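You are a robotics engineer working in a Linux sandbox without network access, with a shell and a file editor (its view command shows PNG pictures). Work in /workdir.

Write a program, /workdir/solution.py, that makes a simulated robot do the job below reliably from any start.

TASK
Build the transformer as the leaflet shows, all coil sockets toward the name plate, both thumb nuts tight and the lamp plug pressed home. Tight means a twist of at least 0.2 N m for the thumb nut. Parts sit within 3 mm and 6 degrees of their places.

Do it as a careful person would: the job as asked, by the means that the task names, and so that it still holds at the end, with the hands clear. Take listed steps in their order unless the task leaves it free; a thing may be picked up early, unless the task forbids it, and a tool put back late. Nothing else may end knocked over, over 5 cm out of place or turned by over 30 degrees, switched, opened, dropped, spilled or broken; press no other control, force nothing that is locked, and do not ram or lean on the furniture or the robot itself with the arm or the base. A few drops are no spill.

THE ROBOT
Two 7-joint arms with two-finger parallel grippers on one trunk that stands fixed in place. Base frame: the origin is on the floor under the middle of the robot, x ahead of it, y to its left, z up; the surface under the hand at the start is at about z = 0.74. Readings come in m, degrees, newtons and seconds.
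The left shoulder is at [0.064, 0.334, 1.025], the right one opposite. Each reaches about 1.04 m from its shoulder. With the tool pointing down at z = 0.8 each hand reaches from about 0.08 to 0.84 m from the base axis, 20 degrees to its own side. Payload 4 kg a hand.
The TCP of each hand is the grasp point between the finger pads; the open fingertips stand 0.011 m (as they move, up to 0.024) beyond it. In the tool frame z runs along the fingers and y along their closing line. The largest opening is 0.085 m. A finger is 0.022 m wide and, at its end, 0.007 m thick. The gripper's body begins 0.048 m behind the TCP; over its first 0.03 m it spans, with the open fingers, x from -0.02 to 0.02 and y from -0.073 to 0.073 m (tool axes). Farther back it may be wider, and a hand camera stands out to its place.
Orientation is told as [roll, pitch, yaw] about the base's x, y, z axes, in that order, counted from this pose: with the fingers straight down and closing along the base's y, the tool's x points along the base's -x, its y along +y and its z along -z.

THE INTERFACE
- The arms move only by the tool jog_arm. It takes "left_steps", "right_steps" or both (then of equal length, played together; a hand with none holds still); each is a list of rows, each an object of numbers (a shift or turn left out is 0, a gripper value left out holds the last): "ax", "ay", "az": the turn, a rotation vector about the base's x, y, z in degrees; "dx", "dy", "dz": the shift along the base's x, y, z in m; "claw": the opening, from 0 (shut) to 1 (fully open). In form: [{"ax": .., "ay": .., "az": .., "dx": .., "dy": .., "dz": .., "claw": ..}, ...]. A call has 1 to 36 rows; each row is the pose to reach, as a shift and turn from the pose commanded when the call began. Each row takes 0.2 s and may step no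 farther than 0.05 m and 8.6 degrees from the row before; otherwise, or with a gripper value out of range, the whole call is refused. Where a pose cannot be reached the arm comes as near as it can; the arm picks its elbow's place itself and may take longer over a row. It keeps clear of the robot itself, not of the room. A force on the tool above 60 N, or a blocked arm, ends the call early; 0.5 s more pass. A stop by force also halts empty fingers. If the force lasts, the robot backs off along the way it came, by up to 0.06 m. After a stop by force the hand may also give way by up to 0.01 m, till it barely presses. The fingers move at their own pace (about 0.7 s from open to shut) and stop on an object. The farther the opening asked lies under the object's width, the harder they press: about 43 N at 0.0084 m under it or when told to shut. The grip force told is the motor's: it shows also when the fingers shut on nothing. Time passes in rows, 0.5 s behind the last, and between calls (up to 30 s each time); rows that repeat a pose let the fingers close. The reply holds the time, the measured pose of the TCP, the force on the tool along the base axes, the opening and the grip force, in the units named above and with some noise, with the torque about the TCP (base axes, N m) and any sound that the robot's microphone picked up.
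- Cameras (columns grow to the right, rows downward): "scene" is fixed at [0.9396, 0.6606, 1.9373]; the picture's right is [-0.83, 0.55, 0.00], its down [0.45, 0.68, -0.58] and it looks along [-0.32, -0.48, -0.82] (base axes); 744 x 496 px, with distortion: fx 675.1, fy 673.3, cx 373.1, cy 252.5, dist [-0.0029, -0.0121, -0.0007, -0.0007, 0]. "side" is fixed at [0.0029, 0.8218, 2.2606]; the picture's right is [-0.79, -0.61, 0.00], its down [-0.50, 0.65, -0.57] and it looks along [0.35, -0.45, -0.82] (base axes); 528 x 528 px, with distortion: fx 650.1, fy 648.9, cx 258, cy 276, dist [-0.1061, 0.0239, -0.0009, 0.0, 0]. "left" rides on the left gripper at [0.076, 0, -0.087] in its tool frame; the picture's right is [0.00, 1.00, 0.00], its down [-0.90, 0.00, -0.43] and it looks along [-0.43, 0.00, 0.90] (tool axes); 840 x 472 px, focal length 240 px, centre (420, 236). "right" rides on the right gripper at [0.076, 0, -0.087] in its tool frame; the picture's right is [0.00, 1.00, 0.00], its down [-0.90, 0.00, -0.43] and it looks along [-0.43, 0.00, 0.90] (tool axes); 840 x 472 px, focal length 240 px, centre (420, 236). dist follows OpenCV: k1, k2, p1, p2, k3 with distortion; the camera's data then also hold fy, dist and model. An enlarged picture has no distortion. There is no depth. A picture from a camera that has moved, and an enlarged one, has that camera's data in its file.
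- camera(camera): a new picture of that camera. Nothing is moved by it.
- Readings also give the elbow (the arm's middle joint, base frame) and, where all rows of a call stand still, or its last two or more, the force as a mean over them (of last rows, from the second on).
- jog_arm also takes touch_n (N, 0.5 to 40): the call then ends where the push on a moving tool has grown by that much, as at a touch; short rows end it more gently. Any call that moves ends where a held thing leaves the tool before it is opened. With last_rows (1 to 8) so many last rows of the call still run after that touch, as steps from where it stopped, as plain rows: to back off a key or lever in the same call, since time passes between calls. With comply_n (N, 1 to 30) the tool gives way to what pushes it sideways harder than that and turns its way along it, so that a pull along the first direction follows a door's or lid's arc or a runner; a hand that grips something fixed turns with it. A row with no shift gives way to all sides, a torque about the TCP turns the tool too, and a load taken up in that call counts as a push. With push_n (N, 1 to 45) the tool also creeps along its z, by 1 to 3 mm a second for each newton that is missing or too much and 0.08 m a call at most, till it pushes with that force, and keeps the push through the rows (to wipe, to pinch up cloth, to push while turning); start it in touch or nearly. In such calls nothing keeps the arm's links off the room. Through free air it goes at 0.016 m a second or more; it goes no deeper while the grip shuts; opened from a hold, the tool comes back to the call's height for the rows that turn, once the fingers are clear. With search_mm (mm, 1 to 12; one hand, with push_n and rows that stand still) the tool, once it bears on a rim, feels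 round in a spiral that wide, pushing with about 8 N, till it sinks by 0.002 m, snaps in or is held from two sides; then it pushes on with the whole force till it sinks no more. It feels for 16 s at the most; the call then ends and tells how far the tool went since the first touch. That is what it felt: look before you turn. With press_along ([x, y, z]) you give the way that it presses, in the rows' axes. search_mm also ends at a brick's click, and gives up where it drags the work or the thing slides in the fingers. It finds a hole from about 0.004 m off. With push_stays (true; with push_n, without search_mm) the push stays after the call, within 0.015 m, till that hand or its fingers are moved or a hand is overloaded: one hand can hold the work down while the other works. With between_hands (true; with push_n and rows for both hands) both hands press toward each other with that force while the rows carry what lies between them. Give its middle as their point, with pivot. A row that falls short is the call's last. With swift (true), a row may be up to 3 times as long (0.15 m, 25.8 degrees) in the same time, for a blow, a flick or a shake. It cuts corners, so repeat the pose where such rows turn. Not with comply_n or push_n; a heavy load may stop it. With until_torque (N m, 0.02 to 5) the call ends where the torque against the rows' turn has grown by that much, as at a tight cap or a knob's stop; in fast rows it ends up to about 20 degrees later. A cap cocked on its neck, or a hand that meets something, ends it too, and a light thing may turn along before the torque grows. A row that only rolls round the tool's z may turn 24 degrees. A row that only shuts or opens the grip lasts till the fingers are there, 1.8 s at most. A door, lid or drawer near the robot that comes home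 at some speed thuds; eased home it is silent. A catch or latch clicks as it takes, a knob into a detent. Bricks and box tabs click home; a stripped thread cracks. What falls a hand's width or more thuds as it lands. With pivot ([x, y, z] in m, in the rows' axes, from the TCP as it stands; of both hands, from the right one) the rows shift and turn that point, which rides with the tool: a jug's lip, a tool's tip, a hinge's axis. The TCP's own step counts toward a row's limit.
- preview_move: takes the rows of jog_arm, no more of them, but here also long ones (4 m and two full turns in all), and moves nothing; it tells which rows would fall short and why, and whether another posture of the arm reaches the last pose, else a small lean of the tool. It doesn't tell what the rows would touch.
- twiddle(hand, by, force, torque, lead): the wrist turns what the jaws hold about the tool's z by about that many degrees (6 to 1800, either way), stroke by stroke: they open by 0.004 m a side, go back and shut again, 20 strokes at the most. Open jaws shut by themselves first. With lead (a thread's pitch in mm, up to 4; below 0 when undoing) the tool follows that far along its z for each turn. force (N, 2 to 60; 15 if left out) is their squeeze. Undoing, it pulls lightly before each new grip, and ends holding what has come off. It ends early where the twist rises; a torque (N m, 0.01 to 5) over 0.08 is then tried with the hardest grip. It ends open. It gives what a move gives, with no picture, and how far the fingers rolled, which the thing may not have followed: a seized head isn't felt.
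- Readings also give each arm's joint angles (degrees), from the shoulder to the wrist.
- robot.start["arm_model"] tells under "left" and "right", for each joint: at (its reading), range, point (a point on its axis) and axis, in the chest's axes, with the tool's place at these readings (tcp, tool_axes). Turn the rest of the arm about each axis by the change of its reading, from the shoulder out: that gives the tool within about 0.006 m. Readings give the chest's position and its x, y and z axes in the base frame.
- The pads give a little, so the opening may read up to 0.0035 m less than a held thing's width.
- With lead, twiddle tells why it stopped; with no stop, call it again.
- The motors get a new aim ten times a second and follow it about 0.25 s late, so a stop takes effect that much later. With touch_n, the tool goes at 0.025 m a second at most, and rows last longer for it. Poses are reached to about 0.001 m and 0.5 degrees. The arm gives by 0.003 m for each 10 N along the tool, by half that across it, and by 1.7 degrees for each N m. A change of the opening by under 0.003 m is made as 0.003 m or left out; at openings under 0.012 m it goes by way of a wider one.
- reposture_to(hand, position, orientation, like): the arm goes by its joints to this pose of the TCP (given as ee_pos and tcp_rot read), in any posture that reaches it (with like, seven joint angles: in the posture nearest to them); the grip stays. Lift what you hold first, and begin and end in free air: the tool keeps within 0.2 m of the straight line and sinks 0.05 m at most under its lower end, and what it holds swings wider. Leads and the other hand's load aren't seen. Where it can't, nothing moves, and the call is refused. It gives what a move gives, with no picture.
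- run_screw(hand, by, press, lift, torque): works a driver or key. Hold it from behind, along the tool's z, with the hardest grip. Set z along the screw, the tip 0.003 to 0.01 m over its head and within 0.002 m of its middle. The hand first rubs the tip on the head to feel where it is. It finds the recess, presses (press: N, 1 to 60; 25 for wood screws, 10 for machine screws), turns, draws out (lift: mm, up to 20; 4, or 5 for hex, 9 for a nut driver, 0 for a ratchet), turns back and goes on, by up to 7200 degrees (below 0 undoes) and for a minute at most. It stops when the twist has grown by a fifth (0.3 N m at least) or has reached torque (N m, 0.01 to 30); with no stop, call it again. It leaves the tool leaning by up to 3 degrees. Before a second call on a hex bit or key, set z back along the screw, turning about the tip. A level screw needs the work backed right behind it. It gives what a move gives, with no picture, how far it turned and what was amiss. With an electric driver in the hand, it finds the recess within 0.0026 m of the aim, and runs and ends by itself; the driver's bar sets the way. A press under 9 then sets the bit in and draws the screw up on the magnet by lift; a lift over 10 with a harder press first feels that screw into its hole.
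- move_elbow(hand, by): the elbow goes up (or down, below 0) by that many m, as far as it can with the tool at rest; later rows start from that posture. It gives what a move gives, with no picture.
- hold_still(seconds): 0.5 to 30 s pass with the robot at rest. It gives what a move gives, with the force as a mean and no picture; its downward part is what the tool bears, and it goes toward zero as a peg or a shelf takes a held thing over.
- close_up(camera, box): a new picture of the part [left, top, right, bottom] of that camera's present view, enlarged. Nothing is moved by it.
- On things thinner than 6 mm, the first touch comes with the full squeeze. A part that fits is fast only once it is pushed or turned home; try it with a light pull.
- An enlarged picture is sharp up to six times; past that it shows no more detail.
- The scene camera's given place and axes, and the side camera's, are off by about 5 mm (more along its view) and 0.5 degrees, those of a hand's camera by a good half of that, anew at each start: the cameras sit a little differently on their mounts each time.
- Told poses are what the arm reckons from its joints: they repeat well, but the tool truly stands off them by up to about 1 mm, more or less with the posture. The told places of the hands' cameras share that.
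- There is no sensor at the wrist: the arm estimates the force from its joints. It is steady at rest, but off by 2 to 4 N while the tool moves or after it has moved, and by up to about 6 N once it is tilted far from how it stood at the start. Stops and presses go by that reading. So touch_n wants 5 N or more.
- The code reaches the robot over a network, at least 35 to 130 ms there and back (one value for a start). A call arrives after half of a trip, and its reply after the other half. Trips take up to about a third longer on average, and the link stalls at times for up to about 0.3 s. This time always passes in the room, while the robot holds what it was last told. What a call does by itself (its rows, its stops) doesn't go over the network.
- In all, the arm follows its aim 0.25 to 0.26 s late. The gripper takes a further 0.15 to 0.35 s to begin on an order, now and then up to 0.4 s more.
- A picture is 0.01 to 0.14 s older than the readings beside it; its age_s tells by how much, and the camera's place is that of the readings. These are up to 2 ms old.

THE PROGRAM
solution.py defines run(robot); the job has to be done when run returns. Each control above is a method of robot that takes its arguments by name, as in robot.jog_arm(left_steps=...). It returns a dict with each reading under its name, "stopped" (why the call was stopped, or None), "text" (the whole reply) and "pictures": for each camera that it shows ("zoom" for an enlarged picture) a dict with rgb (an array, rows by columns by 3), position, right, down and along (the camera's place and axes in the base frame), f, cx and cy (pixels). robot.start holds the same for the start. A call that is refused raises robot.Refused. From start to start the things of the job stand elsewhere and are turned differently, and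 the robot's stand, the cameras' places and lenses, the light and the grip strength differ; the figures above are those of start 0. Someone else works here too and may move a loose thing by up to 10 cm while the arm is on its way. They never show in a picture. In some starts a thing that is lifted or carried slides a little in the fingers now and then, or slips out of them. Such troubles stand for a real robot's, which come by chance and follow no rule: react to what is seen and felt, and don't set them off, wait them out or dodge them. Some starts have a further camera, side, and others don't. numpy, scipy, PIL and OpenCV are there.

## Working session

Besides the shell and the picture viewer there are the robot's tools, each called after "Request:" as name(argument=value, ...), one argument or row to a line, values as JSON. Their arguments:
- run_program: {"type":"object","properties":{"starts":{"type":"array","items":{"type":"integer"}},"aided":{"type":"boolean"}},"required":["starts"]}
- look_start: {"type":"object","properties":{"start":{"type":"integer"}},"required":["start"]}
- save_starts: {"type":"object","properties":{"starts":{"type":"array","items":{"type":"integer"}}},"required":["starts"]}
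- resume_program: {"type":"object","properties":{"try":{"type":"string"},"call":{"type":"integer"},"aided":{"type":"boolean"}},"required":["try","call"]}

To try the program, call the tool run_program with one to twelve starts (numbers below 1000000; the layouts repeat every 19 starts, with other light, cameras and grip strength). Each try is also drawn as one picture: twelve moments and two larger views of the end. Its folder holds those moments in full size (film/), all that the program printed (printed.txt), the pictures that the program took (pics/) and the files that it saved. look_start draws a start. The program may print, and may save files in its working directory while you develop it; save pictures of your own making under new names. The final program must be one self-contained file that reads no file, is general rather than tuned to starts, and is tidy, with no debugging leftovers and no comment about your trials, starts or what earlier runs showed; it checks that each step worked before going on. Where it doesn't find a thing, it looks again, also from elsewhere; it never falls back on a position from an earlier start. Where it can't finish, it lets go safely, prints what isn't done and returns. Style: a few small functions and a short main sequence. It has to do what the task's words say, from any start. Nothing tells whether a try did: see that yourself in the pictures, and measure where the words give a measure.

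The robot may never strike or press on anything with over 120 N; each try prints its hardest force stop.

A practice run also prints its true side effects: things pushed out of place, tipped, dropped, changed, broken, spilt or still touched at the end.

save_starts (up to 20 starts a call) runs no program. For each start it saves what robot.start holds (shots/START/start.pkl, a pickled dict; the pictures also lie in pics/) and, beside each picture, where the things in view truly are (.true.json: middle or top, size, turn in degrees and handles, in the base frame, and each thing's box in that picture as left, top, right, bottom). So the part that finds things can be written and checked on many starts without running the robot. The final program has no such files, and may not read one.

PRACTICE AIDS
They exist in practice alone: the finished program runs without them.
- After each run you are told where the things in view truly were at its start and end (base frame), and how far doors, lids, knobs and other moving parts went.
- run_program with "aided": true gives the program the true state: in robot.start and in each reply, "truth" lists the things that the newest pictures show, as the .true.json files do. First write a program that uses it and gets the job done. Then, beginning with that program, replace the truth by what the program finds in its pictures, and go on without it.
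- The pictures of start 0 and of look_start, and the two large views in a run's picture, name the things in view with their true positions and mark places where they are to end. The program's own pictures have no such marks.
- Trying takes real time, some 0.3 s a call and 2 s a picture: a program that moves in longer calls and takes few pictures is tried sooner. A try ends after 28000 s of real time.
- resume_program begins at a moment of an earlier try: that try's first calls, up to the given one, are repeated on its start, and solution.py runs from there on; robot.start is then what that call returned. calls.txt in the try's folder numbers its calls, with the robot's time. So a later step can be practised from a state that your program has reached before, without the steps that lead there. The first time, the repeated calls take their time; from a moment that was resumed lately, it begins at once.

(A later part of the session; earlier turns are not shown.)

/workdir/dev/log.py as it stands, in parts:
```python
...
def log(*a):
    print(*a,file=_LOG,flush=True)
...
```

```bash
cd /workdir && for s in 19 26 34; do echo "=== $s"; grep -n -B7 -A3 -m1 "fell short" runs/019_start$s/log.txt | grep -v truth | cut -c1-330; done
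```

```text
=== 19
717-     fit PLUG q=0.73 x=[ 2.7  -1.93  0.19 -0.02 -0.04 -0.98] n=113 0.1s
718-     fit PLUG q=0.18 x=[ 1.42  2.97 -0.    0.    0.   -2.06] n=197 0.1s
719-     fit PLUG q=0.16 x=[ 2.04  5.21 -0.03 -0.    0.    1.93] n=137 0.1s
720-     fit PLUG q=0.25 x=[-6.31  9.18 -0.08 -0.01  0.   -2.07] n=119 0.0s
721-     fit PLUG q=0.17 x=[-3.8  -3.05 -0.08 -0.01  0.   -2.98] n=132 0.1s
722-   plan lamp plug at [ 445.4 -140.1  748.1] [175.29 -89.96 146.22]: right w38 [ 426.2 -124.9  763.1] [  0.   -45.   -38.48] -> [579.3 -44.5 843.9] [  -0.05   44.88 -180.  ] 0.0s
723-  #278 t951.8 r jog_7  -> [ 426.2 -124.3  806.7] [ -0.1 -45.  -38.1] F[ 1.6 -3.   1.7] M[0.46 0.21 0.33] g55.9/0.2 q[98, 119, 126, 119, 98, -93, -24] L0.57 right hand out of reach, approached as far as the arm can: row 4 (row 4: the arm would meet the robot's body; short by 0.009 m and 0.0 degrees) 
724:>> lamp plug: the right hand didn't get through: it fell short
725-  #279 t953.5 r jog_4  -> [ 426.1 -124.2  806.7] [ -0.1 -45.  -38.1] F[ 1.6 -2.8  1.7] M[0.44 0.2  0.32] g64.8/0.2 q[98, 119, 126, 119, 98, -93, -24] L0.57 
726-  #280 t955.7 r jog_8  -> [ 425.6 -124.6  856.5] [ -0.1 -45.  -38.1] F[ 0.7 -3.   1.7] M[ 0.46 -0.06  0.32] g64.8/0.0 q[99, 110, 126, 118, 105, -88, -20] L0.60 
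727-  #281 t959.2 r jog_15  -> [ 449.8 -156.5  993.6] [  -0.2  -13.3 -137.8] F[ 0.2  0.4 -0.6] M[-0.05  0.06 -0.02] g84.7/0.1 q[67, 57, 96, 82, 135, -105, -116] L0.53 
=== 26
630-  #246 t491.1 l jog_6  -> [743.7 245.8 798.1] [  0.    0.2 -97. ] F[-1.1  1.  -3.7] M[-0.29 -0.24  0.12] g20.0/49.9 q[-3, 71, -38, 38, -143, -78, 77] L0.21 
632-  #247 t494.7 l jog_14  -> [663.5 140.3 832.2] [ -0.1   0.3 174.8] F[-0.6  0.5 -1.6] M[-0.2  -0.21  0.05] g20.0/49.9 q[-2, 65, -54, 58, -131, -77, 142] L0.22 
634-  #248 t497.8 l jog_14  -> [617.7  80.2 915.3] [ -0.2   0.4 124.2] F[ 0.1  0.5 -1.5] M[-0.13 -0.04  0.17] g20.0/50.3 q[0, 77, -103, 58, -94, -107, 175] L0.23 left hand out of reach, approached as far as the arm can: row 11 (row 11: joint 7 at its end (1 is at the shoulder); short by 0.008 m and 5.0 degrees) 
636-  #249 t498.8 l jog_6  -> [616.   79.6 908.7] [ -0.1   0.5 123.3] F[-2.1  0.4 -2.1] M[-0.1  -0.34  0.14] g20.0/49.8 q[2, 82, -113, 59, -84, -113, 175] L0.24 left hand out of reach, approached as far as the arm can: row 1 (row 1: joint 7 at its end (1 is at the shoulder); short by 0.014 m and 3.0 degrees) 
637:>> yoke: the left hand didn't get through: it fell short
639-  #250 t502.5 l jog_15  -> [449.3 113.8 792.9] [ 0.   0.7 95.7] F[-0.6  0.2 -1.7] M[-0.04 -0.07  0.24] g20.0/49.9 q[-12, 87, -99, 105, -95, -97, 171] L0.14 
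=== 34
547-  #200 t846.0 l twid {'hand': 'left', 'by': 900, 'lead': 1, 'torque': 0.35} -> [583.5  74.1 883.9] [ -1.   -0.5 -27.9] F[-0.5 -1.5 -1.3] M[ 0.33  0.08 -0.06] g38.3/0.1 q[5, 53, -46, 69, 36, 72, 159] L0.21 fingers rolled: 720.0 strokes: 5 
548-  #201 t848.1 l jog_8  -> [583.1  73.1 934.4] [ -1.   -0.5 -27.9] F[ 0.3  0.1 -1.6] M[0.13 0.24 0.07] g38.3/0.0 q[5, 50, -47, 64, 34, 78, 161] L0.21 
549->> left nut: the nut doesn't get tight: None
550-  #202 t849.9 l jog_4  -> [583.6  74.2 934.4] [ -1.   -0.5 -27.9] F[-0.4  0.  -1. ] M[0.07 0.11 0.06] g47.3/0.1 q[5, 50, -47, 64, 34, 78, 161] L0.21 
551-  #203 t852.0 l jog_8  -> [582.8  73.5 984.2] [ -1.   -0.5 -27.9] F[ 0.9 -1.5 -2.6] M[ 0.29  0.23 -0.08] g47.3/0.0 q[6, 48, -48, 58, 32, 85, 163] L0.22 
552-  #204 t854.4 l jog_14  -> [ 551.8   70.2 1000.2] [ -0.3  -0.5 -65. ] F[-1.3  0.7 -1.1] M[ 0.13 -0.11 -0.05] g85.3/0.1 q[2, 72, -113, 63, 83, 117, 175] L0.19 left hand out of reach, approached as far as the arm can: row 7 (row 7: joint 6, 7 at its end (1 is at the shoulder); short by 0.005 m and 6.0 degrees 
553-  #205 t855.1 l jog_12  -> [ 550.9   70.7 1000.4] [ -0.3  -0.5 -65.5] F[ 0.4  0.2 -1. ] M[0.1  0.06 0.06] g85.3/0.0 q[2, 72, -113, 63, 83, 117, 175] L0.19 left hand out of reach, approached as far as the arm can: row 1 (row 1: joint 6, 7 at its end (1 is at the shoulder); short by 0.005 m and 7.0 degrees 
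554:>> left nut: the left hand didn't get through: it fell short
555-  #206 t856.5 l jog_4  -> [ 550.8   70.6 1000.3] [ -0.3  -0.4 -65.5] F[ 0.3  0.1 -1. ] M[0.11 0.05 0.07] g85.3/0.0 q[2, 72, -113, 63, 83, 117, 175] L0.19 
556-  #207 t857.4 l jog_8  -> [ 549.2   69.9 1009.9] [ -0.3  -0.5 -65.5] F[ 0.1 -0.3 -1.2] M[ 0.15  0.12 -0.02] g85.3/0.1 q[2, 71, -113, 62, 83, 118, 176] L0.19 left hand out of reach, approached as far as the arm can: row 2 (row 2: joint 6, 7 at its end (1 is at the shoulder); short by 0.008 m and 0.0 degrees 
557-  #208 t858.4 l jog_8  -> [ 548.5   70.7 1016.4] [ -0.3  -0.5 -65. ] F[ 0.8 -1.5 -2.7] M[0.33 0.19 0.  ] g85.3/0.0 q[2, 71, -113, 61, 82, 118, 175] L0.19 left hand out of reach, approached as far as the arm can: row 2 (row 2: joint 6, 7 at its end (1 is at the shoulder); short by 0.009 m and 0.0 degrees 
```

```bash
cd /workdir && cat > dev/qq.sh <<'E'
#!/bin/bash
# qq.sh run side from to
grep -E "^  #[0-9]+ t[0-9.]+ $2 |^==|^>>" runs/$1/log.txt | awk -v a=$3 -v b=$4 '{n=substr($1,2)+0; if($1 ~ /^#/){on=(n>=a&&n<=b)} if(on)print}' | sed -E 's/ F\[[^]]*\] M\[[^]]*\]//; s/ t[0-9.]+ / /; s/\{[^}]*\}//; s/ +/ /g' | cut -c1-${5:-150}
E
chmod +x dev/qq.sh; dev/qq.sh 019_start19 r 1 280 | grep -v "jog_4 " | awk 'NR%1==0' | head -120
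```

```text
 #2 r repo -> [ 299.3 -460.2 1050.2] [ -0.2 -0. -179.8] g85.2/0.1 q[-24, -4, 4, 110, 0, 74, 29] L0.21 
 #19 r jog_13 -> [ 412.9 -254.9 1043.3] [ 0.2 -0.2 179.7] g85.2/0.1 q[-2, 9, -16, 98, 3, 74, -15] L0.19 
 #20 r jog_9 -> [ 460.7 -169.7 1040.1] [ 0.1 -0.1 179.7] g85.2/0.1 q[6, 19, -22, 86, 7, 76, -29] L0.21 
 #22 r jog_13 -> [ 659.7 -169.7 1039.5] [ 0.2 15.1 180. ] g85.2/0.0 q[9, 35, -16, 63, 16, 70, -25] L0.23 
 #23 r jog_2 -> [ 659.5 -169.7 1039.7] [ 0.1 15.1 180. ] g85.2/0.0 q[9, 35, -16, 63, 16, 70, -25] L0.23 
 #25 r jog_16 -> [608.2 -13. 939.5] [-0.2 -0.1 89.9] g85.2/0.0 q[30, 50, 0, 49, 0, 81, -120] L0.37 
 #26 r jog_2 -> [608.4 -13.1 939.6] [-0.2 -0.1 90. ] g85.2/0.1 q[30, 50, 0, 49, 0, 81, -120] L0.37 
 #29 r jog_22 -> [608.5 -13. 940.4] [ 0.2 0. -118.8] g85.2/0.1 q[20, 53, -29, 48, 23, 84, 20] L0.32 
 #30 r jog_8 -> [608.5 -12.2 940.6] [ 0.4 0.1 -89.8] g85.2/0.0 q[18, 54, -36, 48, 29, 84, 46] L0.31 
== core
 #33 r jog_20 -> [ 398.4 -316.9 1018.7] [ -0.2 0. -151.3] g85.2/0.1 q[-21, 8, -26, 104, 4, 69, 23] L0.18 
 #34 r jog_12 -> [ 299.5 -460.5 1050. ] [ -0.2 -0. 179.9] g85.2/0.0 q[-38, -4, -8, 109, -1, 74, 30] L0.22 
 #35 r jog_1 -> [ 299.5 -460.5 1049.9] [ -0.2 -0. 179.9] g85.2/0.0 q[-38, -4, -8, 109, -1, 74, 30] L0.22 
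>> core: the left hand didn't get through: stopped in row 8 (left hand): the held thing left the tool; the commanded pose is now the measured one
 #56 r jog_14 -> [ 422.5 -237.8 1042.8] [ -0.1 -0.2 179.9] g85.2/0.0 q[-10, 12, -29, 95, 6, 74, -20] L0.19 
 #57 r jog_8 -> [ 459.6 -169.9 1039.8] [ -0.2 -0.1 179.9] g85.2/0.1 q[-1, 20, -32, 86, 11, 77, -32] L0.20 
 #59 r jog_13 -> [ 660.2 -169.7 1039.1] [ 0.3 14.9 180. ] g85.2/0.0 q[5, 36, -25, 62, 22, 71, -28] L0.22 
 #60 r jog_3 -> [ 660.1 -169.9 1039.3] [ 0.3 15. 179.9] g85.2/0.0 q[5, 36, -25, 62, 22, 71, -28] L0.22 
== core
 #62 r jog_14 -> [ 465.2 -327.2 1045.5] [ 0.1 7.3 -179.8] g85.2/0.2 q[-23, 11, -28, 97, 6, 67, -6] L0.17 
 #63 r jog_11 -> [ 299.8 -460.5 1050. ] [ -0.1 0.5 -179.8] g85.2/0.1 q[-42, -4, -12, 110, -1, 74, 31] L0.23 
 #80 r jog_5 -> [ 329.8 -395. 1026.5] [ 0. 6.2 179.7] g85.2/0.0 q[-37, -7, -19, 116, -4, 64, 20] L0.24 
 #81 r jog_5 -> [ 368.6 -313.4 988. ] [ 0.1 14.3 179.5] g85.2/0.1 q[-34, -6, -34, 124, -4, 46, 2] L0.23 
 #82 r jog_5 -> [ 406.5 -232.1 949.6] [ 0.1 22.1 178.8] g85.2/0.1 q[-21, 5, -47, 128, 27, 31, -47] L0.19 
 #84 r jog_5 -> [475.4 -86.2 879.9] [ 0.1 36.7 177.7] g85.2/0.0 q[34, 28, -17, 124, 86, 35, -127] L0.31 
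 #85 r jog_7 -> [513.8 -6.5 833.7] [ 0.1 44.4 177.3] g85.2/0.0 q[44, 43, -15, 113, 97, 46, -142] L0.40 
 #86 r jog_2 -> [513.7 -6.5 834. ] [ 0.1 44.4 177.3] g85.2/0.1 q[44, 43, -15, 113, 97, 45, -142] L0.40 
 #88 r jog_7 -> [512. -7.2 799.5] [ 0.2 45.1 177.3] g37.7/0.0 q[45, 48, -14, 114, 103, 47, -150] L0.43 
 #89 r jog_14 -> [513. -8. 764.1] [ 0.2 45.1 177.3] g37.7/0.1 q[45, 53, -14, 114, 108, 49, -156] L0.44 
 #92 r jog_6 -> [513. -7.9 793.7] [ -0.3 45.3 177.1] g19.9/41.1 q[45, 49, -14, 114, 105, 48, -152] L0.43 
 #93 r jog_10 -> [546.5 2. 829.3] [ 0.1 16.6 -124.1] g19.9/40.9 q[52, 45, 35, 93, 130, -43, -117] L0.44 
 #94 r jog_11 -> [589.2 15.9 867.4] [ 0.2 -18.6 -52.4] g19.9/40.8 q[62, 60, 52, 59, 154, -72, -76] L0.53 
 #95 r jog_13 -> [618.7 25.3 852.4] [ 0.1 -44.5 -0. ] g19.9/40.2 q[76, 55, 52, 98, 139, -10, -14] L0.55 
 #96 r jog_1 -> [618.6 25.7 852.6] [ 0.1 -44.4 -0. ] g19.9/40.9 q[76, 55, 52, 98, 139, -10, -14] L0.55 
 #98 r jog_6 -> [619.3 25.4 829.3] [ 0.1 -44.4 -0. ] g19.9/40.4 q[75, 57, 49, 98, 138, -7, -14] L0.55 
 #99 r jog_12 -> [619.3 25.7 803.2] [ 0. -44.6 0.1] g19.9/40.6 q[74, 59, 46, 98, 137, -4, -13] L0.56 
 #101 r jog_8 -> [619.3 25.6 850.8] [ -0.1 -44.5 0.1] g29.5/0.1 q[77, 56, 52, 98, 137, -10, -12] L0.55 
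 #102 r jog_13 -> [634.1 -9.7 877.3] [ 0.1 0. -0.2] g85.2/0.0 q[43, 60, 44, 47, 143, -83, -13] L0.46 
== red coil
 #104 r jog_22 -> [ 400.2 -324.9 1004. ] [ 0.2 0.3 -126. ] g85.2/0.0 q[66, 30, 97, 109, 149, -77, -87] L0.40 
 #105 r jog_13 -> [ 299.7 -459.4 1050.3] [ 0.1 0.1 -179.9] g85.2/0.1 q[54, 30, 121, 111, 154, -86, -107] L0.38 
== green coil
 #126 r jog_9 -> [ 401.2 -347.6 1007.9] [ 0.1 4.5 -163.3] g85.2/0.0 q[63, 38, 108, 111, 140, -82, -109] L0.44 
 #127 r jog_10 -> [ 527.2 -207.5 946.9] [ -0.2 10. -142.6] g85.2/0.1 q[59, 47, 86, 99, 123, -78, -106] L0.47 
 #128 r jog_11 -> [665.2 -53.1 880.9] [ -0.1 16.2 -119.5] g85.2/0.1 q[47, 61, 67, 68, 110, -78, -104] L0.47 
 #129 r jog_11 -> [753.2 45.9 833. ] [ -0.3 20.2 -105.4] g85.2/0.0 q[30, 77, 60, 18, 104, -84, -118] L0.40 
 #130 r jog_1 -> [753.3 45.8 833.2] [ -0.3 20.2 -105.4] g85.2/0.1 q[30, 77, 60, 18, 104, -84, -118] L0.40 
 #132 r jog_8 -> [753. 45.7 797.2] [ 0. 19.9 -105.8] g73.2/0.1 q[32, 79, 60, 23, 104, -80, -116] L0.42 
 #133 r jog_14 -> [752.3 46.5 762.3] [ 0.1 19.9 -106.3] g73.2/0.2 q[33, 81, 59, 26, 103, -77, -114] L0.43 
 #136 r jog_6 -> [752.7 46.1 793.2] [ 0. 19.9 -106.3] g55.2/40.3 q[32, 79, 60, 25, 104, -79, -115] L0.42 
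 #137 r jog_10 -> [708.2 14.4 862.5] [ 0.2 20. -165.7] g44.4/0.1 q[56, 70, 76, 60, 110, -69, -164] L0.53 heard: thud stopped in row 10 (right hand): t
>> green coil: the right hand didn't get through: stopped in row 10 (right hand): the held thing left the tool; the commanded pose is now the measured
 #139 r jog_8 -> [708. 14.2 912.5] [ 0.2 20. -165.7] g53.3/0.1 q[55, 66, 77, 56, 112, -74, -166] L0.52 
 #140 r jog_12 -> [ 547.6 -104.9 1002.1] [ 0. 7.1 -174.8] g85.2/0.1 q[66, 50, 86, 79, 128, -87, -161] L0.50 
 #141 r jog_10 -> [ 460.2 -169.9 1039. ] [ 0. -0. -180.] g85.2/0.1 q[71, 42, 94, 88, 138, -94, -159] L0.48 
 #143 r jog_15 -> [ 659.9 -169.7 1039.5] [ -0.1 14.9 179.9] g85.2/0.1 q[50, 51, 84, 65, 123, -87, -163] L0.46 
 #145 r jog_22 -> [ 344.7 -423.7 1048.7] [ -0.2 2. -179.8] g85.2/0.1 q[64, 25, 114, 109, 155, -81, -124] L0.37 
 #146 r jog_7 -> [ 299.9 -460.2 1049.8] [ 0. 0.1 -179.8] g85.2/0.1 q[64, 22, 120, 111, 161, -80, -119] L0.35 
== green coil
== yellow coil
 #171 r jog_22 -> [ 569.5 -210.9 856. ] [ 0.2 -0.1 166.3] g85.2/0.0 q[50, 61, 77, 87, 120, -80, -162] L0.49 
 #172 r jog_6 -> [ 595.2 -187.2 827.9] [ 0.1 -0.1 164.9] g85.2/0.0 q[49, 65, 75, 82, 118, -80, -168] L0.49 
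 #174 r jog_7 -> [ 596.3 -187.1 793.2] [ -0.2 0.2 168.5] g85.2/0.0 q[48, 67, 72, 83, 115, -76, -163] L0.49 
 #175 r jog_14 -> [ 596.8 -185.9 757.4] [ 0.2 -0.2 168.5] g85.2/0.1 q[48, 70, 70, 83, 113, -74, -163] L0.50 
 #178 r jog_6 -> [ 596.3 -185.8 787.3] [ 0.2 -0.2 168.5] g76.1/40.5 q[48, 68, 71, 83, 116, -76, -164] L0.49 
 #179 r jog_22 -> [619.9 -43.9 871.4] [ 0.1 -0. -90.2] g76.1/41.1 q[49, 60, 57, 58, 132, -82, -92] L0.48 
 #180 r jog_2 -> [620. -44. 871.4] [ 0.1 -0. -90.2] g76.1/40.6 q[49, 60, 57, 58, 132, -82, -92] L0.48 
 #182 r jog_7 -> [620.5 -43.8 846.9] [ 0.1 -0. -89.7] g76.1/40.3 q[49, 62, 57, 60, 132, -79, -91] L0.48 
 #183 r jog_14 -> [620.5 -44.4 813.6] [ 0.2 0.1 -90. ] g76.1/41.5 q[49, 64, 56, 62, 130, -76, -90] L0.49 
 #185 r jog_8 -> [620.2 -45.1 861.7] [ 0.2 -0. -90. ] g85.2/0.1 q[49, 61, 57, 60, 132, -81, -92] L0.48 
 #186 r jog_6 -> [633.8 -44.3 874.7] [ 0.1 0.4 -90. ] g85.2/0.0 q[46, 61, 57, 54, 132, -84, -93] L0.47 
== yoke
 #188 r jog_22 -> [ 392.5 -345.3 1007.6] [ -0.4 -0.1 -155.3] g85.2/0.0 q[64, 30, 98, 109, 150, -78, -113] L0.40 
 #189 r jog_12 -> [ 300. -460. 1049.3] [ 0. -0. 180.] g85.2/0.0 q[61, 24, 119, 111, 159, -82, -116] L0.36 
== clamp bar
== left nut
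== right nut
 #251 r jog_22 -> [ 593.2 -276.8 855.3] [ 0.1 -0.2 179.9] g85.2/0.0 q[41, 60, 73, 84, 123, -79, -144] L0.44 
 #252 r jog_5 -> [ 607. -267.5 835.9] [ 0. -0. 180.] g85.2/0.0 q[40, 62, 72, 82, 121, -78, -146] L0.44 
 #254 r jog_7 -> [ 607.6 -269.2 801.5] [ 0. -0. 177.1] g44.4/0.1 q[39, 65, 70, 84, 118, -75, -147] L0.45 
 #255 r jog_14 -> [ 607.7 -267.8 766.2] [ 0. -0. 177.1] g44.4/0.1 q[39, 68, 68, 85, 116, -72, -146] L0.45 
 #258 r jog_6 -> [ 607.2 -268.1 796.5] [ 0. 0.1 177.1] g25.2/36.2 q[40, 66, 70, 84, 117, -75, -147] L0.45 
 #259 r jog_19 -> [634.7 -90.9 919.7] [ -0.1 -1.8 -150.3] g25.2/36.2 q[45, 61, 68, 53, 127, -93, -148] L0.46 
 #261 r jog_6 -> [634.9 -91.4 898. ] [ 0. -2.2 -149.8] g25.2/35.8 q[45, 62, 67, 54, 126, -91, -146] L0.47 
 #262 r jog_9 -> [635.1 -91.1 886. ] [ 0. -1.6 -149.8] g25.2/36.0 q[46, 63, 67, 56, 126, -89, -146] L0.47 
 #264 r jog_8 -> [634.4 -91.9 934.3] [ -0.1 -1.6 -149.3] g34.3/0.0 q[44, 60, 68, 52, 128, -95, -147] L0.46 
 #265 r jog_6 -> [634.5 -91.6 921.6] [ -0.2 -0.1 -149.4] g85.2/0.1 q[46, 60, 68, 56, 127, -91, -145] L0.47 
 #267 r jog_7 -> [634.6 -90.7 916.2] [ 0.2 -0. -157.1] g38.4/0.0 q[46, 60, 69, 56, 126, -91, -153] L0.47 
 #268 r jog_13 -> [634.8 -92.2 885.3] [ 0.3 -0. -157.1] g38.4/0.2 q[47, 62, 68, 59, 125, -87, -151] L0.48 
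 #269 r twid -> [634.5 -91.5 884. ] [ 0.2 -0.4 -167.3] g38.4/0.0 q[48, 64, 72, 59, 122, -89, -160] L0.48 fingers rolled: 730.0 strokes: 5 
 #270 r twid -> [634.4 -92. 883.2] [ -0.8 -0.3 -167.5] g38.4/0.1 q[47, 64, 72, 60, 121, -89, -160] L0.48 fingers rolled: 720.0 strokes: 5 
 #271 r twid -> [634.3 -91.7 882.8] [ -0.1 0.6 -105.4] g37.9/0.1 q[46, 60, 62, 60, 129, -84, -100] L0.47 fingers rolled: 682.0 strokes: 6 stopped: the
 #272 r jog_8 -> [634. -91.5 932.5] [ -0.1 0.6 -105.4] g38.4/0.0 q[45, 57, 63, 55, 131, -90, -103] L0.45 
 #273 r jog_6 -> [634.7 -91.6 922.8] [ 0. -0.1 -105.4] g84.7/0.0 q[45, 58, 63, 56, 131, -89, -103] L0.46 
== lamp plug
 #275 r jog_11 -> [ 459.1 -118. 855.2] [ 0.1 -37.5 -48.8] g84.7/0.1 q[93, 60, 72, 107, 154, -45, -68] L0.58 
 #276 r jog_6 -> [ 423.7 -123.7 833.1] [ -0.1 -44.9 -37.6] g84.7/0.0 q[98, 115, 127, 119, 102, -91, -21] L0.59 
 #278 r jog_7 -> [ 426.2 -124.3 806.7] [ -0.1 -45. -38.1] g55.9/0.2 q[98, 119, 126, 119, 98, -93, -24] L0.57 right hand out of reach, approached as fa
>> lamp plug: the right hand didn't get through: it fell short
 #280 r jog_8 -> [ 425.6 -124.6 856.5] [ -0.1 -45. -38.1] g64.8/0.0 q[99, 110, 126, 118, 105, -88, -20] L0.60 
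```

```bash
cd /workdir && grep -n "== left nut" runs/019_start34/log.txt | head -3; awk '/== left nut/{on=1} on' runs/019_start34/log.txt | grep -vE "fit NUT q=0\.[0-3]" | sed -E 's/ M\[[^]]*\]//; s/ t[0-9.]+ / /; s/ +/ /g' | cut -c1-210 | head -90
```

```text
389:== left nut
437:== left nut
== left nut
checkpoint 137
 plan left nut at [681. 84.6 740.8] [0. 0. 0.]: left w26 [681. 84.6 767.8] [ 0. -0. 180.] -> [584.2 73.9 881.3] [ 0.01 -0.11 149.99] 0.1s
 #138 r jog_20 -> [ 391.2 -315.5 1010.8] [ -0.1 -0.1 -151.1] F[0.7 1.2 0.6] g85.3/0.0 q[-19, 7, -24, 106, 3, 67, 23] L0.19 
 #139 r jog_12 -> [ 299.9 -460.6 1050.2] [ 0.1 -0.1 -179.9] F[ 1.4 -0.1 1.6] g85.3/0.1 q[-36, -4, -7, 109, 0, 74, 29] L0.22 
 #140 r jog_1 -> [ 299.9 -460.6 1050.1] [ 0.1 -0.1 -179.9] F[1.4 0. 1.7] g85.3/0.0 q[-36, -4, -7, 109, 0, 74, 29] L0.22 
 #141 l jog_12 -> [444.7 316.9 975.6] [ 0.3 -0.2 179.9] F[-0.2 -0.1 -1.3] g85.3/0.1 q[5, 15, 5, 103, -2, 63, 0] L0.20 
 #142 l jog_13 -> [615.6 149.3 887.7] [ -0.2 0.1 179.9] F[-0.8 0.2 -1.2] g85.3/0.1 q[20, 45, 5, 69, -4, 67, -16] L0.29 
 #143 l jog_10 -> [681.4 84.7 838. ] [ -0.1 0.2 179.9] F[-1.5 0.3 -1.1] g85.3/0.1 q[23, 60, 5, 45, -4, 74, -19] L0.33 
 #144 look left f=1436
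 fit NUT q=0.78 x=[ 0.44 -0.19 0.02 0. -0.01 0.71] n=124 0.0s
 fit NUT q=0.78 x=[ 0.44 -0.19 0.02 0. -0.01 0.71] n=124 0.0s
 fit NUT q=0.78 x=[ 0.44 -0.19 0.02 0. -0.01 0.71] n=124 0.0s
 fit NUT q=0.78 x=[ 0.44 -0.19 0.02 0. -0.01 0.71] n=124 0.0s
 plan left nut at [681.5 84.4 740.8] [ 0. -0.01 0.71]: left w26 [681.5 84.4 767.8] [ 0. -0. -179.29] -> [584.2 73.9 881.3] [ 0.01 -0.12 149.99] 0.1s
 #145 l jog_7 -> [680.5 84.6 802.4] [ 0.4 -0. -179.2] F[ 0.6 -0.8 -0.6] g44.3/0.1 q[23, 62, 5, 48, -5, 70, -20] L0.33 
 #146 l jog_14 {'touch_n': 10} -> [682. 84.6 768.1] [ -0.1 0.2 -179.2] F[-0.5 -0.3 0. ] g44.3/0.0 q[23, 65, 5, 49, -5, 66, -20] L0.34 
 truth thumb nut (683, 83, 747) 172.0 (26, 26, 14) {'tilt': 0, 'foot_top_z': [0.74, 0.754]}
 #147 l jog_4 -> [682. 84.6 768.3] [ -0.1 0.2 -179.2] F[-0.5 -0.3 0.2] g25.7/34.8 q[23, 65, 5, 49, -5, 66, -20] L0.34 
 #148 look left f=1436
 fit NUT q=0.90 x=[ 0.33 -0.05 -0.08 0.07 1.57 0.01] n=124 0.0s
 truth thumb nut (682, 83, 776) 172.0 (26, 26, 14) {'tilt': 0, 'foot_top_z': [0.769, 0.784]}
 #149 l jog_6 -> [681.7 84.4 797.5] [ -0.1 0.2 -179.2] F[ 0.1 -0.3 -1.7] g25.7/34.7 q[23, 63, 5, 48, -5, 70, -20] L0.33 
 #150 l jog_16 -> [656.9 81.2 864.3] [ -0.4 -0.3 173.1] F[ 0. -0.3 -0.8] g15.1/0.1 q[24, 56, 4, 50, -3, 74, -14] L0.33 stopped in row 6 (left hand): the held thing left the tool; the commanded pose is now the m
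>> left nut: the left hand didn't get through: stopped in row 6 (left hand): the held thing left the tool; the commanded pose is now the measured one
 #151 l jog_4 -> [657. 81.1 864.6] [ -0.4 -0.3 173.1] F[ 0.1 -0.4 -1. ] g24.3/0.1 q[24, 56, 4, 50, -3, 74, -14] L0.33 
 #152 l jog_8 -> [657. 81.1 914.5] [ -0.4 -0.3 173.1] F[ 0.3 0.3 -2.3] g24.3/0.1 q[24, 54, 4, 45, -3, 81, -14] L0.32 
 #153 l jog_18 -> [ 460. 169.5 1040. ] [ -0.1 0.1 179.7] F[ 1.2 -1.8 -0.2] g84.8/0.0 q[25, 17, 4, 87, -1, 76, -20] L0.24 
 #154 look left f=240
 #155 l jog_15 -> [ 659.7 170.6 1040.5] [ 0.4 14.9 -179.5] F[-0.2 0.1 -1.5] g84.8/0.0 q[20, 33, 6, 63, 0, 69, -16] L0.27 
 #156 look left f=240
 #157 l jog_17 -> [ 419.9 363.9 1047. ] [ 0.1 5.2 -179.9] F[-0.1 -0.8 -1.4] g84.8/0.0 q[3, 4, 10, 102, -2, 69, 7] L0.19 
 #158 l jog_12 -> [ 300.2 459.5 1049.8] [ -0.2 0.2 179.8] F[ 0.1 -0.3 -1.3] g84.8/0.0 q[-7, -5, 19, 110, 2, 74, 26] L0.19 
 #159 r jog_14 -> [ 422. -237.6 1043.5] [ 0.1 -0.2 -179.9] F[ 1.1 -1.4 0.6] g85.3/0.1 q[-8, 12, -27, 95, 6, 75, -20] L0.19 
 #160 r jog_8 -> [ 460.1 -169.8 1040.9] [ 0. -0.1 -179.9] F[-0.5 -0.8 0.4] g85.3/0.1 q[2, 20, -28, 86, 9, 77, -30] L0.21 
 #161 look right f=240
 #162 r jog_13 -> [ 659.4 -169.9 1040.7] [ -0.1 15.1 180. ] F[1.1 0.2 0.5] g85.3/0.1 q[5, 35, -23, 63, 20, 71, -28] L0.22 
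 #163 r jog_2 -> [ 659.3 -169.9 1040.9] [ -0.1 15.1 180. ] F[1. 0.3 0.5] g85.3/0.1 q[5, 35, -23, 63, 20, 71, -28] L0.22 
 #164 look right f=240
 found {'right n': [560, -180, 747], 'left nu': [710, 75, 747], 'lamp pl': [436, -174, 749]}
== left nut
checkpoint 164
 plan left nut at [710.4 74.6 754.3] [180. 0. 15.]: None 20.0s
 #165 r jog_14 -> [ 464.2 -327.1 1045.7] [ 0.1 6.9 179.8] F[1.8 0.5 1.8] g85.3/0.1 q[-22, 11, -26, 96, 6, 67, -6] L0.18 
 #166 r jog_11 -> [ 300.2 -459.7 1049.7] [ 0.1 0.3 179.6] F[ 1.4 0.4 -0.5] g85.3/0.1 q[-40, -4, -11, 110, -1, 74, 29] L0.22 
 #167 r jog_4 -> [ 300.1 -460. 1049.5] [ 0.1 0.2 179.6] F[1.1 0.2 0. ] g85.3/0.1 q[-40, -4, -11, 110, -1, 74, 29] L0.22 
 #168 l jog_12 -> [451.3 318.8 983. ] [ 0.1 -0.2 113.8] F[-0.7 -0.6 -0.9] g84.8/0.0 q[5, 15, 4, 101, -1, 64, 66] L0.20 
 #169 l jog_13 -> [628.5 151.7 895.5] [ 0.1 0.1 36.1] F[-0.4 -0.8 -0.9] g84.8/0.0 q[11, 47, -13, 64, 10, 70, 120] L0.25 
 #170 l jog_10 -> [710.6 75.3 848.5] [ 0.1 -0.1 -0. ] F[-1.4 -0.3 -0.7] g84.8/0.0 q[18, 68, -18, 29, 17, 85, 154] L0.30 
 #171 look left f=1442
 fit NUT q=0.66 x=[-1.15 -0.69 -0.04 -0.01 0.01 -2.31] n=121 0.1s
 fit NUT q=0.66 x=[-1.15 -0.69 -0.04 -0.01 0.01 -2.31] n=121 0.1s
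 fit NUT q=0.66 x=[-1.15 -0.69 -0.04 -0.01 0.01 -2.31] n=121 0.0s
 fit NUT q=0.66 x=[-1.15 -0.69 -0.04 -0.01 0.01 -2.31] n=121 0.0s
 fit NUT q=0.61 x=[ 0.49 -0.45 0. 0.01 0.01 -1.08] n=188 0.1s
 fit NUT q=0.61 x=[ 0.49 -0.45 0. 0.01 0.01 -1.08] n=188 0.1s
 fit NUT q=0.61 x=[ 0.49 -0.45 0. 0.01 0.01 -1.08] n=188 0.1s
 fit NUT q=0.61 x=[ 0.49 -0.45 0. 0.01 0.01 -1.08] n=188 0.1s
 fit NUT q=0.74 x=[-1.13 -0.75 -0.67 -0.71 2.14 -0.83] n=121 0.1s
 fit NUT q=0.74 x=[-1.13 -0.75 -0.67 -0.71 2.14 -0.83] n=121 0.1s
 fit NUT q=0.74 x=[-1.13 -0.75 -0.67 -0.71 2.14 -0.83] n=121 0.1s
 fit NUT q=0.74 x=[-1.13 -0.75 -0.67 -0.71 2.14 -0.83] n=121 0.1s
 fit NUT q=0.49 x=[ 2.23 0.17 -4.96 -1.86 15.42 -4.17] n=130 0.1s
 fit NUT q=0.65 x=[-0.41 -0.59 1.93 -0.84 2.5 -0.49] n=186 0.1s
 fit NUT q=0.65 x=[-0.41 -0.59 1.93 -0.84 2.5 -0.49] n=186 0.1s
 fit NUT q=0.65 x=[-0.41 -0.59 1.93 -0.84 2.5 -0.49] n=186 0.1s
 fit NUT q=0.65 x=[-0.41 -0.59 1.93 -0.84 2.5 -0.49] n=186 0.1s
 plan left nut at [710.9 74.2 754.3] [-179.99 -0.01 103.92]: None 26.2s
 #172 l jog_8 -> [710.7 73.7 804. ] [ 0.1 -0.1 0.1] F[-1. -0.1 -1.6] g12.4/0.1 q[17, 70, -18, 32, 18, 79, 153] L0.30 
 truth thumb nut (712, 72, 747) -17.0 (26, 26, 14) {'tilt': 180, 'foot_top_z': [0.74, 0.754]}
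 #173 l jog_14 {'touch_n': 5} -> [711.4 73.9 778.6] [ 0.1 -0.1 0.1] F[-0.9 -0.2 0.4] g12.4/0.0 q[17, 72, -18, 34, 18, 76, 153] L0.30 stopped in row 9 (left hand): the force on the tool changed by as much as was
 truth thumb nut (732, 102, 747) -16.0 (26, 26, 14) {'tilt': 180, 'foot_top_z': [0.74, 0.754]}
 #174 l jog_15 {'push_n': 6, 'press_along': [0, 0, -1]} -> [733.8 110.7 778.8] [-0.4 -0.1 -0.2] F[-2.2 -2.5 6.1] g12.7/0.9 q[14, 74, -18, 29, 18, 79, 157] L0.28 
 #175 l jog_7 -> [733.7 113.7 813.1] [ 0. 0.1 -0.1] F[-0.6 -1.4 -1. ] g12.4/0.2 q[14, 72, -18, 26, 18, 84, 158] L0.28 
 #176 l jog_4 -> [733.9 109.8 818.9] [-0.6 -0.1 -0.1] F[-0.8 0.4 -1.1] g12.4/0.2 q[14, 71, -19, 26, 17, 84, 158] L0.29 
 #177 l jog_7 -> [733.3 113.2 849. ] [-0.2 -0.1 -0.1] F[-0.5 -0.1 -0.6] g85.3/0.2 q[15, 70, -19, 23, 17, 88, 158] L0.29 
 #178 look left f=1442
 fit NUT q=0.66 x=[-4. -8.83 -0.06 -0. 0.01 2.33] n=121 0.1s
 fit NUT q=0.66 x=[-4. -8.83 -0.06 -0. 0.01 2.33] n=121 0.2s
 fit NUT q=0.66 x=[-4. -8.83 -0.06 -0. 0.01 2.33] n=121 0.0s
 fit NUT q=0.66 x=[-4. -8.83 -0.06 -0. 0.01 2.33] n=121 0.1s
 fit NUT q=0.59 x=[-2.38 -8.76 -0.01 -0. 0.01 -1.22] n=189 0.1s
 fit NUT q=0.59 x=[-2.38 -8.76 -0.01 -0. 0.01 -1.22] n=189 0.1s
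 fit NUT q=0.59 x=[-2.38 -8.76 -0.01 -0. 0.01 -1.22] n=189 0.1s
 fit NUT q=0.59 x=[-2.38 -8.76 -0.01 -0. 0.01 -1.22] n=189 0.1s
 fit NUT q=0.66 x=[ -5.42 -8.62 3.86 -1.63 -11.82 -1.2 ] n=118 0.0s
 fit NUT q=0.66 x=[ -5.42 -8.62 3.86 -1.63 -11.82 -1.2 ] n=118 0.1s
 fit NUT q=0.66 x=[ -5.42 -8.62 3.86 -1.63 -11.82 -1.2 ] n=118 0.1s
 fit NUT q=0.66 x=[ -5.42 -8.62 3.86 -1.63 -11.82 -1.2 ] n=118 0.1s
 fit NUT q=0.66 x=[-2.89 -8.7 1.1 -0.41 1.96 -1.8 ] n=190 0.1s
```

```bash
cd /workdir && dev/qq.sh 019_start26 l 1 250 130 | grep -v "jog_4 " | awk '{print}' | head -100
```

```text
 #1 l repo -> [ 300.4 459.6 1050. ] [ 0.2 -0.1 179.7] g85.2/0.0 q[-24, -4, 5, 110, 0, 74, 28] L0.21 
 #3 l jog_13 -> [ 412.4 255.1 1043.6] [ -0.3 -0. -179.8] g85.2/0.1 q[-5, 9, -20, 98, 4, 74, -16] L0.19 
 #4 l jog_9 -> [ 459.5 170.2 1040.4] [ -0.2 0.1 -179.7] g85.2/0.1 q[6, 19, -22, 86, 8, 76, -29] L0.21 
 #6 l jog_13 -> [ 659.9 170.1 1039.3] [ -0.1 14.8 180. ] g85.2/0.1 q[8, 35, -17, 63, 16, 70, -25] L0.23 
 #7 l jog_3 -> [ 660. 169.9 1039.9] [ -0.1 14.8 180. ] g85.2/0.1 q[8, 35, -17, 63, 16, 70, -25] L0.23 
 #9 l jog_17 -> [553.9 40.1 939.9] [ 0.1 0.2 90.1] g85.2/0.1 q[12, 46, -38, 66, 27, 76, 42] L0.30 
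 #10 l jog_1 -> [553.9 40. 940.1] [ 0.1 0.2 90.1] g85.2/0.1 q[12, 46, -38, 66, 27, 76, 42] L0.30 
 #13 l jog_19 -> [554.3 39.3 939.7] [ -0.1 0.1 -134.7] g85.2/0.2 q[28, 41, -6, 67, 4, 73, -78] L0.36 
 #14 l jog_10 -> [554.8 39.3 939.8] [ 0. -0. -90.1] g85.2/0.1 q[32, 41, 4, 67, -2, 73, -119] L0.38 
 #17 l jog_22 -> [ 348. 379.4 1033.1] [ 0. 0.2 -162.4] g85.2/0.0 q[-6, -1, 4, 110, 0, 71, -8] L0.24 
 #18 l jog_9 -> [ 299.5 459.6 1049.6] [ -0.2 -0. 179.8] g85.2/0.0 q[-13, -5, 14, 110, 2, 74, 27] L0.24 
== core
 #36 l jog_16 -> [536.3 355.7 923.1] [ -0.1 -0.2 -140.6] g85.2/0.1 q[4, 29, 10, 91, -6, 60, -31] L0.25 
 #37 l jog_12 -> [662.5 301.5 842.2] [ 0.1 -0.1 -119.9] g85.2/0.2 q[10, 50, 14, 67, -12, 64, -55] L0.29 
 #39 l jog_7 -> [661.3 300.4 807.4] [ 0. -0.1 -120.9] g38.4/0.0 q[9, 53, 14, 70, -13, 59, -53] L0.29 
 #40 l jog_14 -> [661.6 301.7 771.8] [ 0. -0.1 -121.4] g38.4/0.1 q[9, 56, 13, 71, -13, 55, -52] L0.29 
 #43 l jog_6 -> [661.7 302. 802. ] [ 0.1 0.2 -121.4] g20.0/50.2 q[9, 53, 14, 70, -13, 58, -53] L0.29 
 #44 l jog_19 -> [604.1 105.3 918.9] [ 0.4 -0.1 127.3] g20.0/49.1 q[16, 45, -13, 64, 9, 72, 24] L0.32 
 #45 l jog_12 -> [585. 39.5 832.6] [ 0. -0.1 89.9] g20.0/50.0 q[20, 52, -20, 68, 18, 63, 50] L0.35 
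 #47 l jog_6 -> [586.2 39.6 810.8] [ 0.5 0.1 89.9] g20.0/50.5 q[19, 54, -20, 68, 18, 61, 50] L0.35 
 #48 l jog_12 -> [585.6 39.8 783.8] [ 0.1 -0. 89.9] g20.0/49.8 q[20, 56, -19, 70, 19, 57, 49] L0.35 
 #50 l jog_8 -> [585. 39.7 831.6] [ 0.1 -0. 89.9] g29.6/0.0 q[19, 52, -20, 68, 18, 63, 50] L0.35 
 #51 l jog_8 -> [585.8 40. 877.1] [ 0. 0.1 89.9] g85.2/0.0 q[19, 49, -21, 65, 17, 68, 51] L0.34 
== red coil
 #53 l jog_18 -> [522.3 236.6 846.6] [-0.2 -0. 82.5] g85.2/0.1 q[-4, 37, -24, 98, 19, 49, 70] L0.22 
 #55 l jog_7 -> [522.4 237.3 810.7] [-0.2 -0. 83.7] g73.2/0.0 q[-3, 41, -22, 99, 20, 44, 67] L0.22 
 #56 l jog_14 -> [522.6 237.9 775.1] [ 0.3 0.3 83.7] g73.2/0.1 q[-2, 45, -20, 100, 22, 40, 66] L0.22 
 #59 l jog_6 -> [522.6 237.8 805.2] [ 0.3 0.3 83.7] g54.9/50.2 q[-3, 42, -22, 99, 20, 44, 67] L0.22 
 #60 l jog_14 -> [576.9 91.4 923.4] [ 0.2 -0. 89. ] g54.9/49.9 q[14, 43, -22, 69, 16, 71, 55] L0.30 
 #61 l jog_6 -> [582.4 75.4 889.7] [ 0.1 0.2 89.8] g54.9/50.5 q[15, 46, -22, 69, 16, 68, 53] L0.31 
 #63 l jog_7 -> [581.8 76. 865.5] [ 0. 0.6 89.8] g54.9/49.5 q[15, 48, -21, 72, 17, 64, 53] L0.31 
 #64 l jog_20 -> [582. 75.8 807.4] [ 0.1 0.5 90.3] g54.9/49.6 q[16, 52, -20, 74, 18, 57, 51] L0.32 
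 #66 l jog_8 -> [581.5 75.2 855.6] [ 0. 0.6 90.3] g64.4/0.1 q[15, 48, -21, 72, 17, 62, 52] L0.32 
 #67 l jog_6 -> [586.3 76.3 873.6] [ 0. 0.2 90.3] g85.2/0.1 q[15, 48, -21, 70, 17, 66, 53] L0.32 
== green coil
 #69 l jog_12 -> [699.4 51.6 834. ] [ 0.2 -0.1 52.6] g85.2/0.0 q[18, 69, -26, 31, 24, 83, 96] L0.35 
 #71 l jog_7 -> [700.6 54.3 798.8] [ 0. -0.1 50.5] g73.2/0.0 q[17, 70, -26, 34, 25, 79, 98] L0.35 
 #72 l jog_14 -> [701.5 53.4 763.6] [ 0. -0.1 50.5] g73.2/0.1 q[17, 73, -25, 35, 25, 75, 98] L0.35 
 #75 l jog_6 -> [701.4 53.5 793.8] [ 0. -0.1 50.5] g44.5/0.1 q[17, 71, -26, 34, 25, 78, 98] L0.35 stopped in row 6 (left hand): th
>> green coil: the green coil isn't in the fingers
 #78 l jog_8 -> [701.2 53.5 844.3] [ 0. -0.1 50.5] g53.2/0.0 q[18, 68, -26, 30, 24, 84, 99] L0.35 
 #79 l jog_22 -> [ 459.9 169.9 1038.5] [ 0. 0.1 179.9] g85.2/0.2 q[19, 18, -4, 87, 1, 75, -23] L0.28 
 #80 l jog_1 -> [ 459.9 169.9 1038.4] [ 0. 0.1 179.9] g85.2/0.1 q[19, 18, -4, 87, 1, 75, -23] L0.28 
 #82 l jog_16 -> [ 660.2 170.8 1039.4] [ 0.1 14.8 180. ] g85.2/0.1 q[16, 34, -1, 63, 5, 69, -18] L0.30 
 #84 l jog_20 -> [ 374.8 399. 1048.1] [ -0.1 3.3 180. ] g85.2/0.0 q[-7, 0, 6, 106, -1, 70, 13] L0.23 
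 #85 l jog_9 -> [ 299.9 459. 1049.8] [ -0.1 0.4 179.9] g85.2/0.1 q[-14, -5, 13, 111, 1, 74, 27] L0.24 
== green coil
 #97 l jog_16 -> [492.2 263.2 952.1] [ -0.1 -0.1 -154.5] g85.2/0.0 q[9, 23, 1, 96, 0, 61, -34] L0.26 
 #98 l jog_17 -> [696.5 54.9 846.3] [ -0.1 -0.3 -127.2] g85.2/0.1 q[25, 65, 8, 33, -7, 82, -74] L0.40 
 #101 l jog_7 -> [697.6 56.8 797.5] [ 0.2 0.2 -129.9] g73.2/0.0 q[25, 67, 7, 38, -7, 75, -71] L0.40 
 #102 l jog_14 -> [698.1 56.4 763.1] [ 0. -0.2 -129.9] g73.2/0.0 q[25, 70, 7, 38, -7, 72, -70] L0.40 
 #105 l jog_6 -> [697.9 56.6 793.5] [ 0. -0.2 -129.9] g54.9/49.1 q[25, 68, 7, 37, -7, 75, -71] L0.40 
 #106 l jog_22 -> [588. 7.6 891.4] [ 0.2 0.4 97.3] g54.9/48.9 q[22, 51, -21, 58, 17, 73, 42] L0.36 
 #107 l jog_5 -> [582.6 4.3 877.1] [ 0.3 0.3 90.1] g54.9/48.7 q[22, 52, -22, 60, 18, 71, 48] L0.36 
 #109 l jog_6 -> [581.4 6.1 854.6] [ 0.1 -0. 89.8] g54.9/48.8 q[22, 53, -22, 62, 19, 68, 47] L0.36 
 #110 l jog_20 -> [582.3 4.9 795.3] [ 0. -0. 89.8] g54.9/48.7 q[22, 57, -21, 65, 20, 61, 46] L0.37 
 #112 l jog_8 -> [582.4 4.7 844.2] [ 0. -0. 89.8] g64.0/0.0 q[22, 54, -22, 63, 19, 67, 47] L0.36 
 #113 l jog_6 -> [585.2 5.4 850.6] [ 0. -0. 89.8] g85.2/0.0 q[22, 54, -22, 62, 19, 68, 47] L0.36 
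== yellow coil
 #115 l jog_22 -> [388.7 319.4 994.7] [ 0. 0.2 152.2] g85.2/0.0 q[-6, 6, -9, 110, 1, 64, 25] L0.23 
 #116 l jog_13 -> [ 300.2 460. 1049.7] [ 0.3 -0.2 -179.8] g85.2/0.1 q[-21, -4, 7, 110, 0, 74, 28] L0.25 
>> yellow coil: the right hand didn't get through: stopped in row 4 (right hand): the held thing left the tool; the commanded pose
 #142 l jog_16 -> [ 440.9 204. 1040.2] [ -0.1 -0.1 -179.8] g85.2/0.1 q[7, 14, -15, 92, 4, 75, -22] L0.25 
 #143 l jog_6 -> [ 460.3 170.4 1039.2] [ -0.1 0.2 -179.8] g85.2/0.1 q[10, 18, -16, 86, 5, 76, -27] L0.26 
 #145 l jog_15 -> [ 659.8 169.6 1038.9] [ 0.1 14.6 179.7] g85.2/0.1 q[11, 34, -11, 63, 12, 70, -22] L0.28 
== yellow coil
 #147 l jog_18 -> [560.2 -94.5 886. ] [ 0. 3.7 -133.6] g85.2/0.1 q[42, 56, -1, 46, 5, 78, -90] L0.47 
 #148 l jog_9 -> [ 531.5 -170.6 828. ] [ -0.2 0.3 -119.9] g85.2/0.0 q[47, 65, 0, 37, 0, 78, -107] L0.52 
 #150 l jog_22 -> [396.2 196.7 964.1] [ 0.2 0.2 -155.2] g85.2/0.1 q[14, 13, -9, 108, 2, 59, -49] L0.26 
 #151 l jog_17 -> [ 300.1 459.5 1050. ] [ 0.1 0.2 -179.8] g85.2/0.1 q[-13, -5, 14, 110, 1, 74, 27] L0.24 
 #152 l jog_2 -> [ 300.2 459.3 1050. ] [ 0.1 0.2 -179.8] g85.2/0.1 q[-13, -5, 14, 110, 1, 74, 27] L0.24 
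 #194 l jog_6 -> [ 329.3 368.5 1026.9] [ 0. 8.7 166.7] g85.2/0.0 q[-6, -9, 6, 119, -3, 62, 26] L0.24 
 #195 l jog_6 -> [363.6 261.2 991.2] [ -0.1 18.9 150.6] g85.2/0.0 q[4, -8, -2, 128, -11, 43, 32] L0.23 
 #196 l jog_5 -> [392.6 170.9 961.6] [ -0.4 27.9 137.5] g85.2/0.1 q[11, 0, -4, 132, -29, 25, 51] L0.24 
 #197 l jog_5 -> [420.9 81. 932.4] [ -0.4 36.8 124.4] g85.2/0.1 q[-5, 15, -30, 132, -72, 12, 101] L0.23 
 #198 l jog_5 -> [449.9 -9.6 903. ] [ 0.1 45.5 111. ] g85.2/0.1 q[-20, 48, -66, 124, -62, -12, 112] L0.13 
 #199 l jog_3 -> [467.4 -63.3 885.3] [ -0.4 51. 102.8] g85.2/0.1 q[-15, 58, -64, 116, -54, -9, 116] L0.14 
 #200 l jog_3 -> [ 484.8 -117.6 867.3] [-0.1 55.9 95.1] g85.2/0.1 q[-9, 64, -58, 106, -48, 2, 118] L0.17 
 #202 l jog_2 -> [ 496.2 -153.7 850.2] [-0.4 59.9 89.5] g85.2/0.1 q[-4, 68, -54, 97, -50, 11, 125] L0.20 
 #204 l jog_5 -> [ 496.9 -154.9 824.7] [-0.4 59.9 89.5] g85.2/0.0 q[-5, 73, -55, 97, -49, 9, 127] L0.20 
 #206 l jog_14 -> [ 497.1 -154.8 766.3] [ 0.4 60.1 90.2] g85.2/0.2 q[-5, 82, -56, 94, -45, 6, 131] L0.19 
 #209 l jog_6 -> [ 496.6 -154.2 796.1] [ 0.4 60.1 90.2] g76.0/49.9 q[-5, 77, -56, 96, -46, 7, 128] L0.20 
 #212 l jog_5 -> [469.8 -61. 794.6] [ 0. 30. 150.] g76.0/50.0 q[8, 68, -71, 111, -72, -65, 84] L0.29 
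 #213 l jog_7 -> [449.1 10.2 811. ] [ 0.1 6.6 -163.2] g76.0/49.9 q[6, 67, -76, 96, -106, -77, 66] L0.27 
 #214 l jog_6 -> [430.8 71.9 803.7] [ 0.3 -13.3 -123.5] g76.0/49.6 q[-14, 69, -79, 102, -117, -65, 43] L0.13 
 #215 l jog_3 -> [422.1 102.7 782. ] [ 0. -23.4 -103.3] g76.0/49.7 q[-27, 72, -77, 113, -113, -50, 26] L0.05 
 #216 l move -> [422.1 102.5 782. ] [ 0. -23.2 -103.4] g76.0/49.4 q[-10, 47, -39, 114, -170, -25, 76] L0.18 left hand out of reach
 #218 l jog_2 -> [416.3 123.6 781.8] [ 0.3 -29.8 -90.2] g76.0/49.9 q[-22, 50, -44, 123, -167, -12, 68] L0.11 
 #219 l jog_12 -> [414.9 123.3 757.9] [ 0. -29.8 -90.2] g76.0/49.8 q[-22, 54, -44, 123, -153, -10, 57] L0.11 
 #221 l jog_8 -> [415. 123.6 805.8] [ 0.6 -30. -90.1] g85.2/0.0 q[-27, 49, -53, 122, -152, -17, 52] L0.09 
 #222 l jog_2 -> [415.2 122.7 814.2] [ 0.2 -24. -89.8] g85.2/0.0 q[-22, 45, -51, 121, -150, -22, 45] L0.12 
 #223 l jog_3 -> [416.2 121.6 827.4] [ 0.1 -6.1 -90.2] g85.2/0.1 q[-2, 38, -42, 113, -149, -38, 33] L0.22 
 #224 l jog_5 -> [415.6 120.2 827.9] [ 0. 0.2 -90.1] g85.2/0.0 q[5, 38, -38, 110, -147, -44, 28] L0.25 
 #226 l jog_7 -> [415.5 121. 792.3] [ 0.1 -0.2 -90.1] g85.2/0.0 q[6, 41, -35, 112, -143, -39, 25] L0.27 
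 #227 l jog_14 -> [415.5 121.1 756.9] [ -0.1 0.2 -90.2] g85.2/0.1 q[9, 45, -31, 112, -139, -34, 22] L0.28 
 #230 l jog_6 -> [415. 120.8 786.8] [ -0.1 0.2 -90.2] g76.0/49.7 q[7, 42, -34, 111, -143, -38, 25] L0.27 
 #231 l jog_17 -> [571.9 6.4 870.9] [ 0.1 0.6 -90.2] g76.0/49.4 q[16, 54, -38, 63, -148, -73, 39] L0.33 
 #232 l jog_2 -> [572. 6.4 871.4] [ 0.1 0.6 -90.2] g76.0/49.3 q[16, 54, -38, 63, -148, -73, 39] L0.33 
 #234 l jog_7 -> [570.9 5. 847.6] [ 0.1 0.6 -90.2] g76.0/49.5 q[16, 56, -37, 64, -147, -70, 38] L0.33 
 #235 l jog_14 -> [571.8 4.5 813.3] [ 0. 0.4 -89.7] g76.0/49.3 q[17, 58, -36, 66, -147, -66, 37] L0.34 
```

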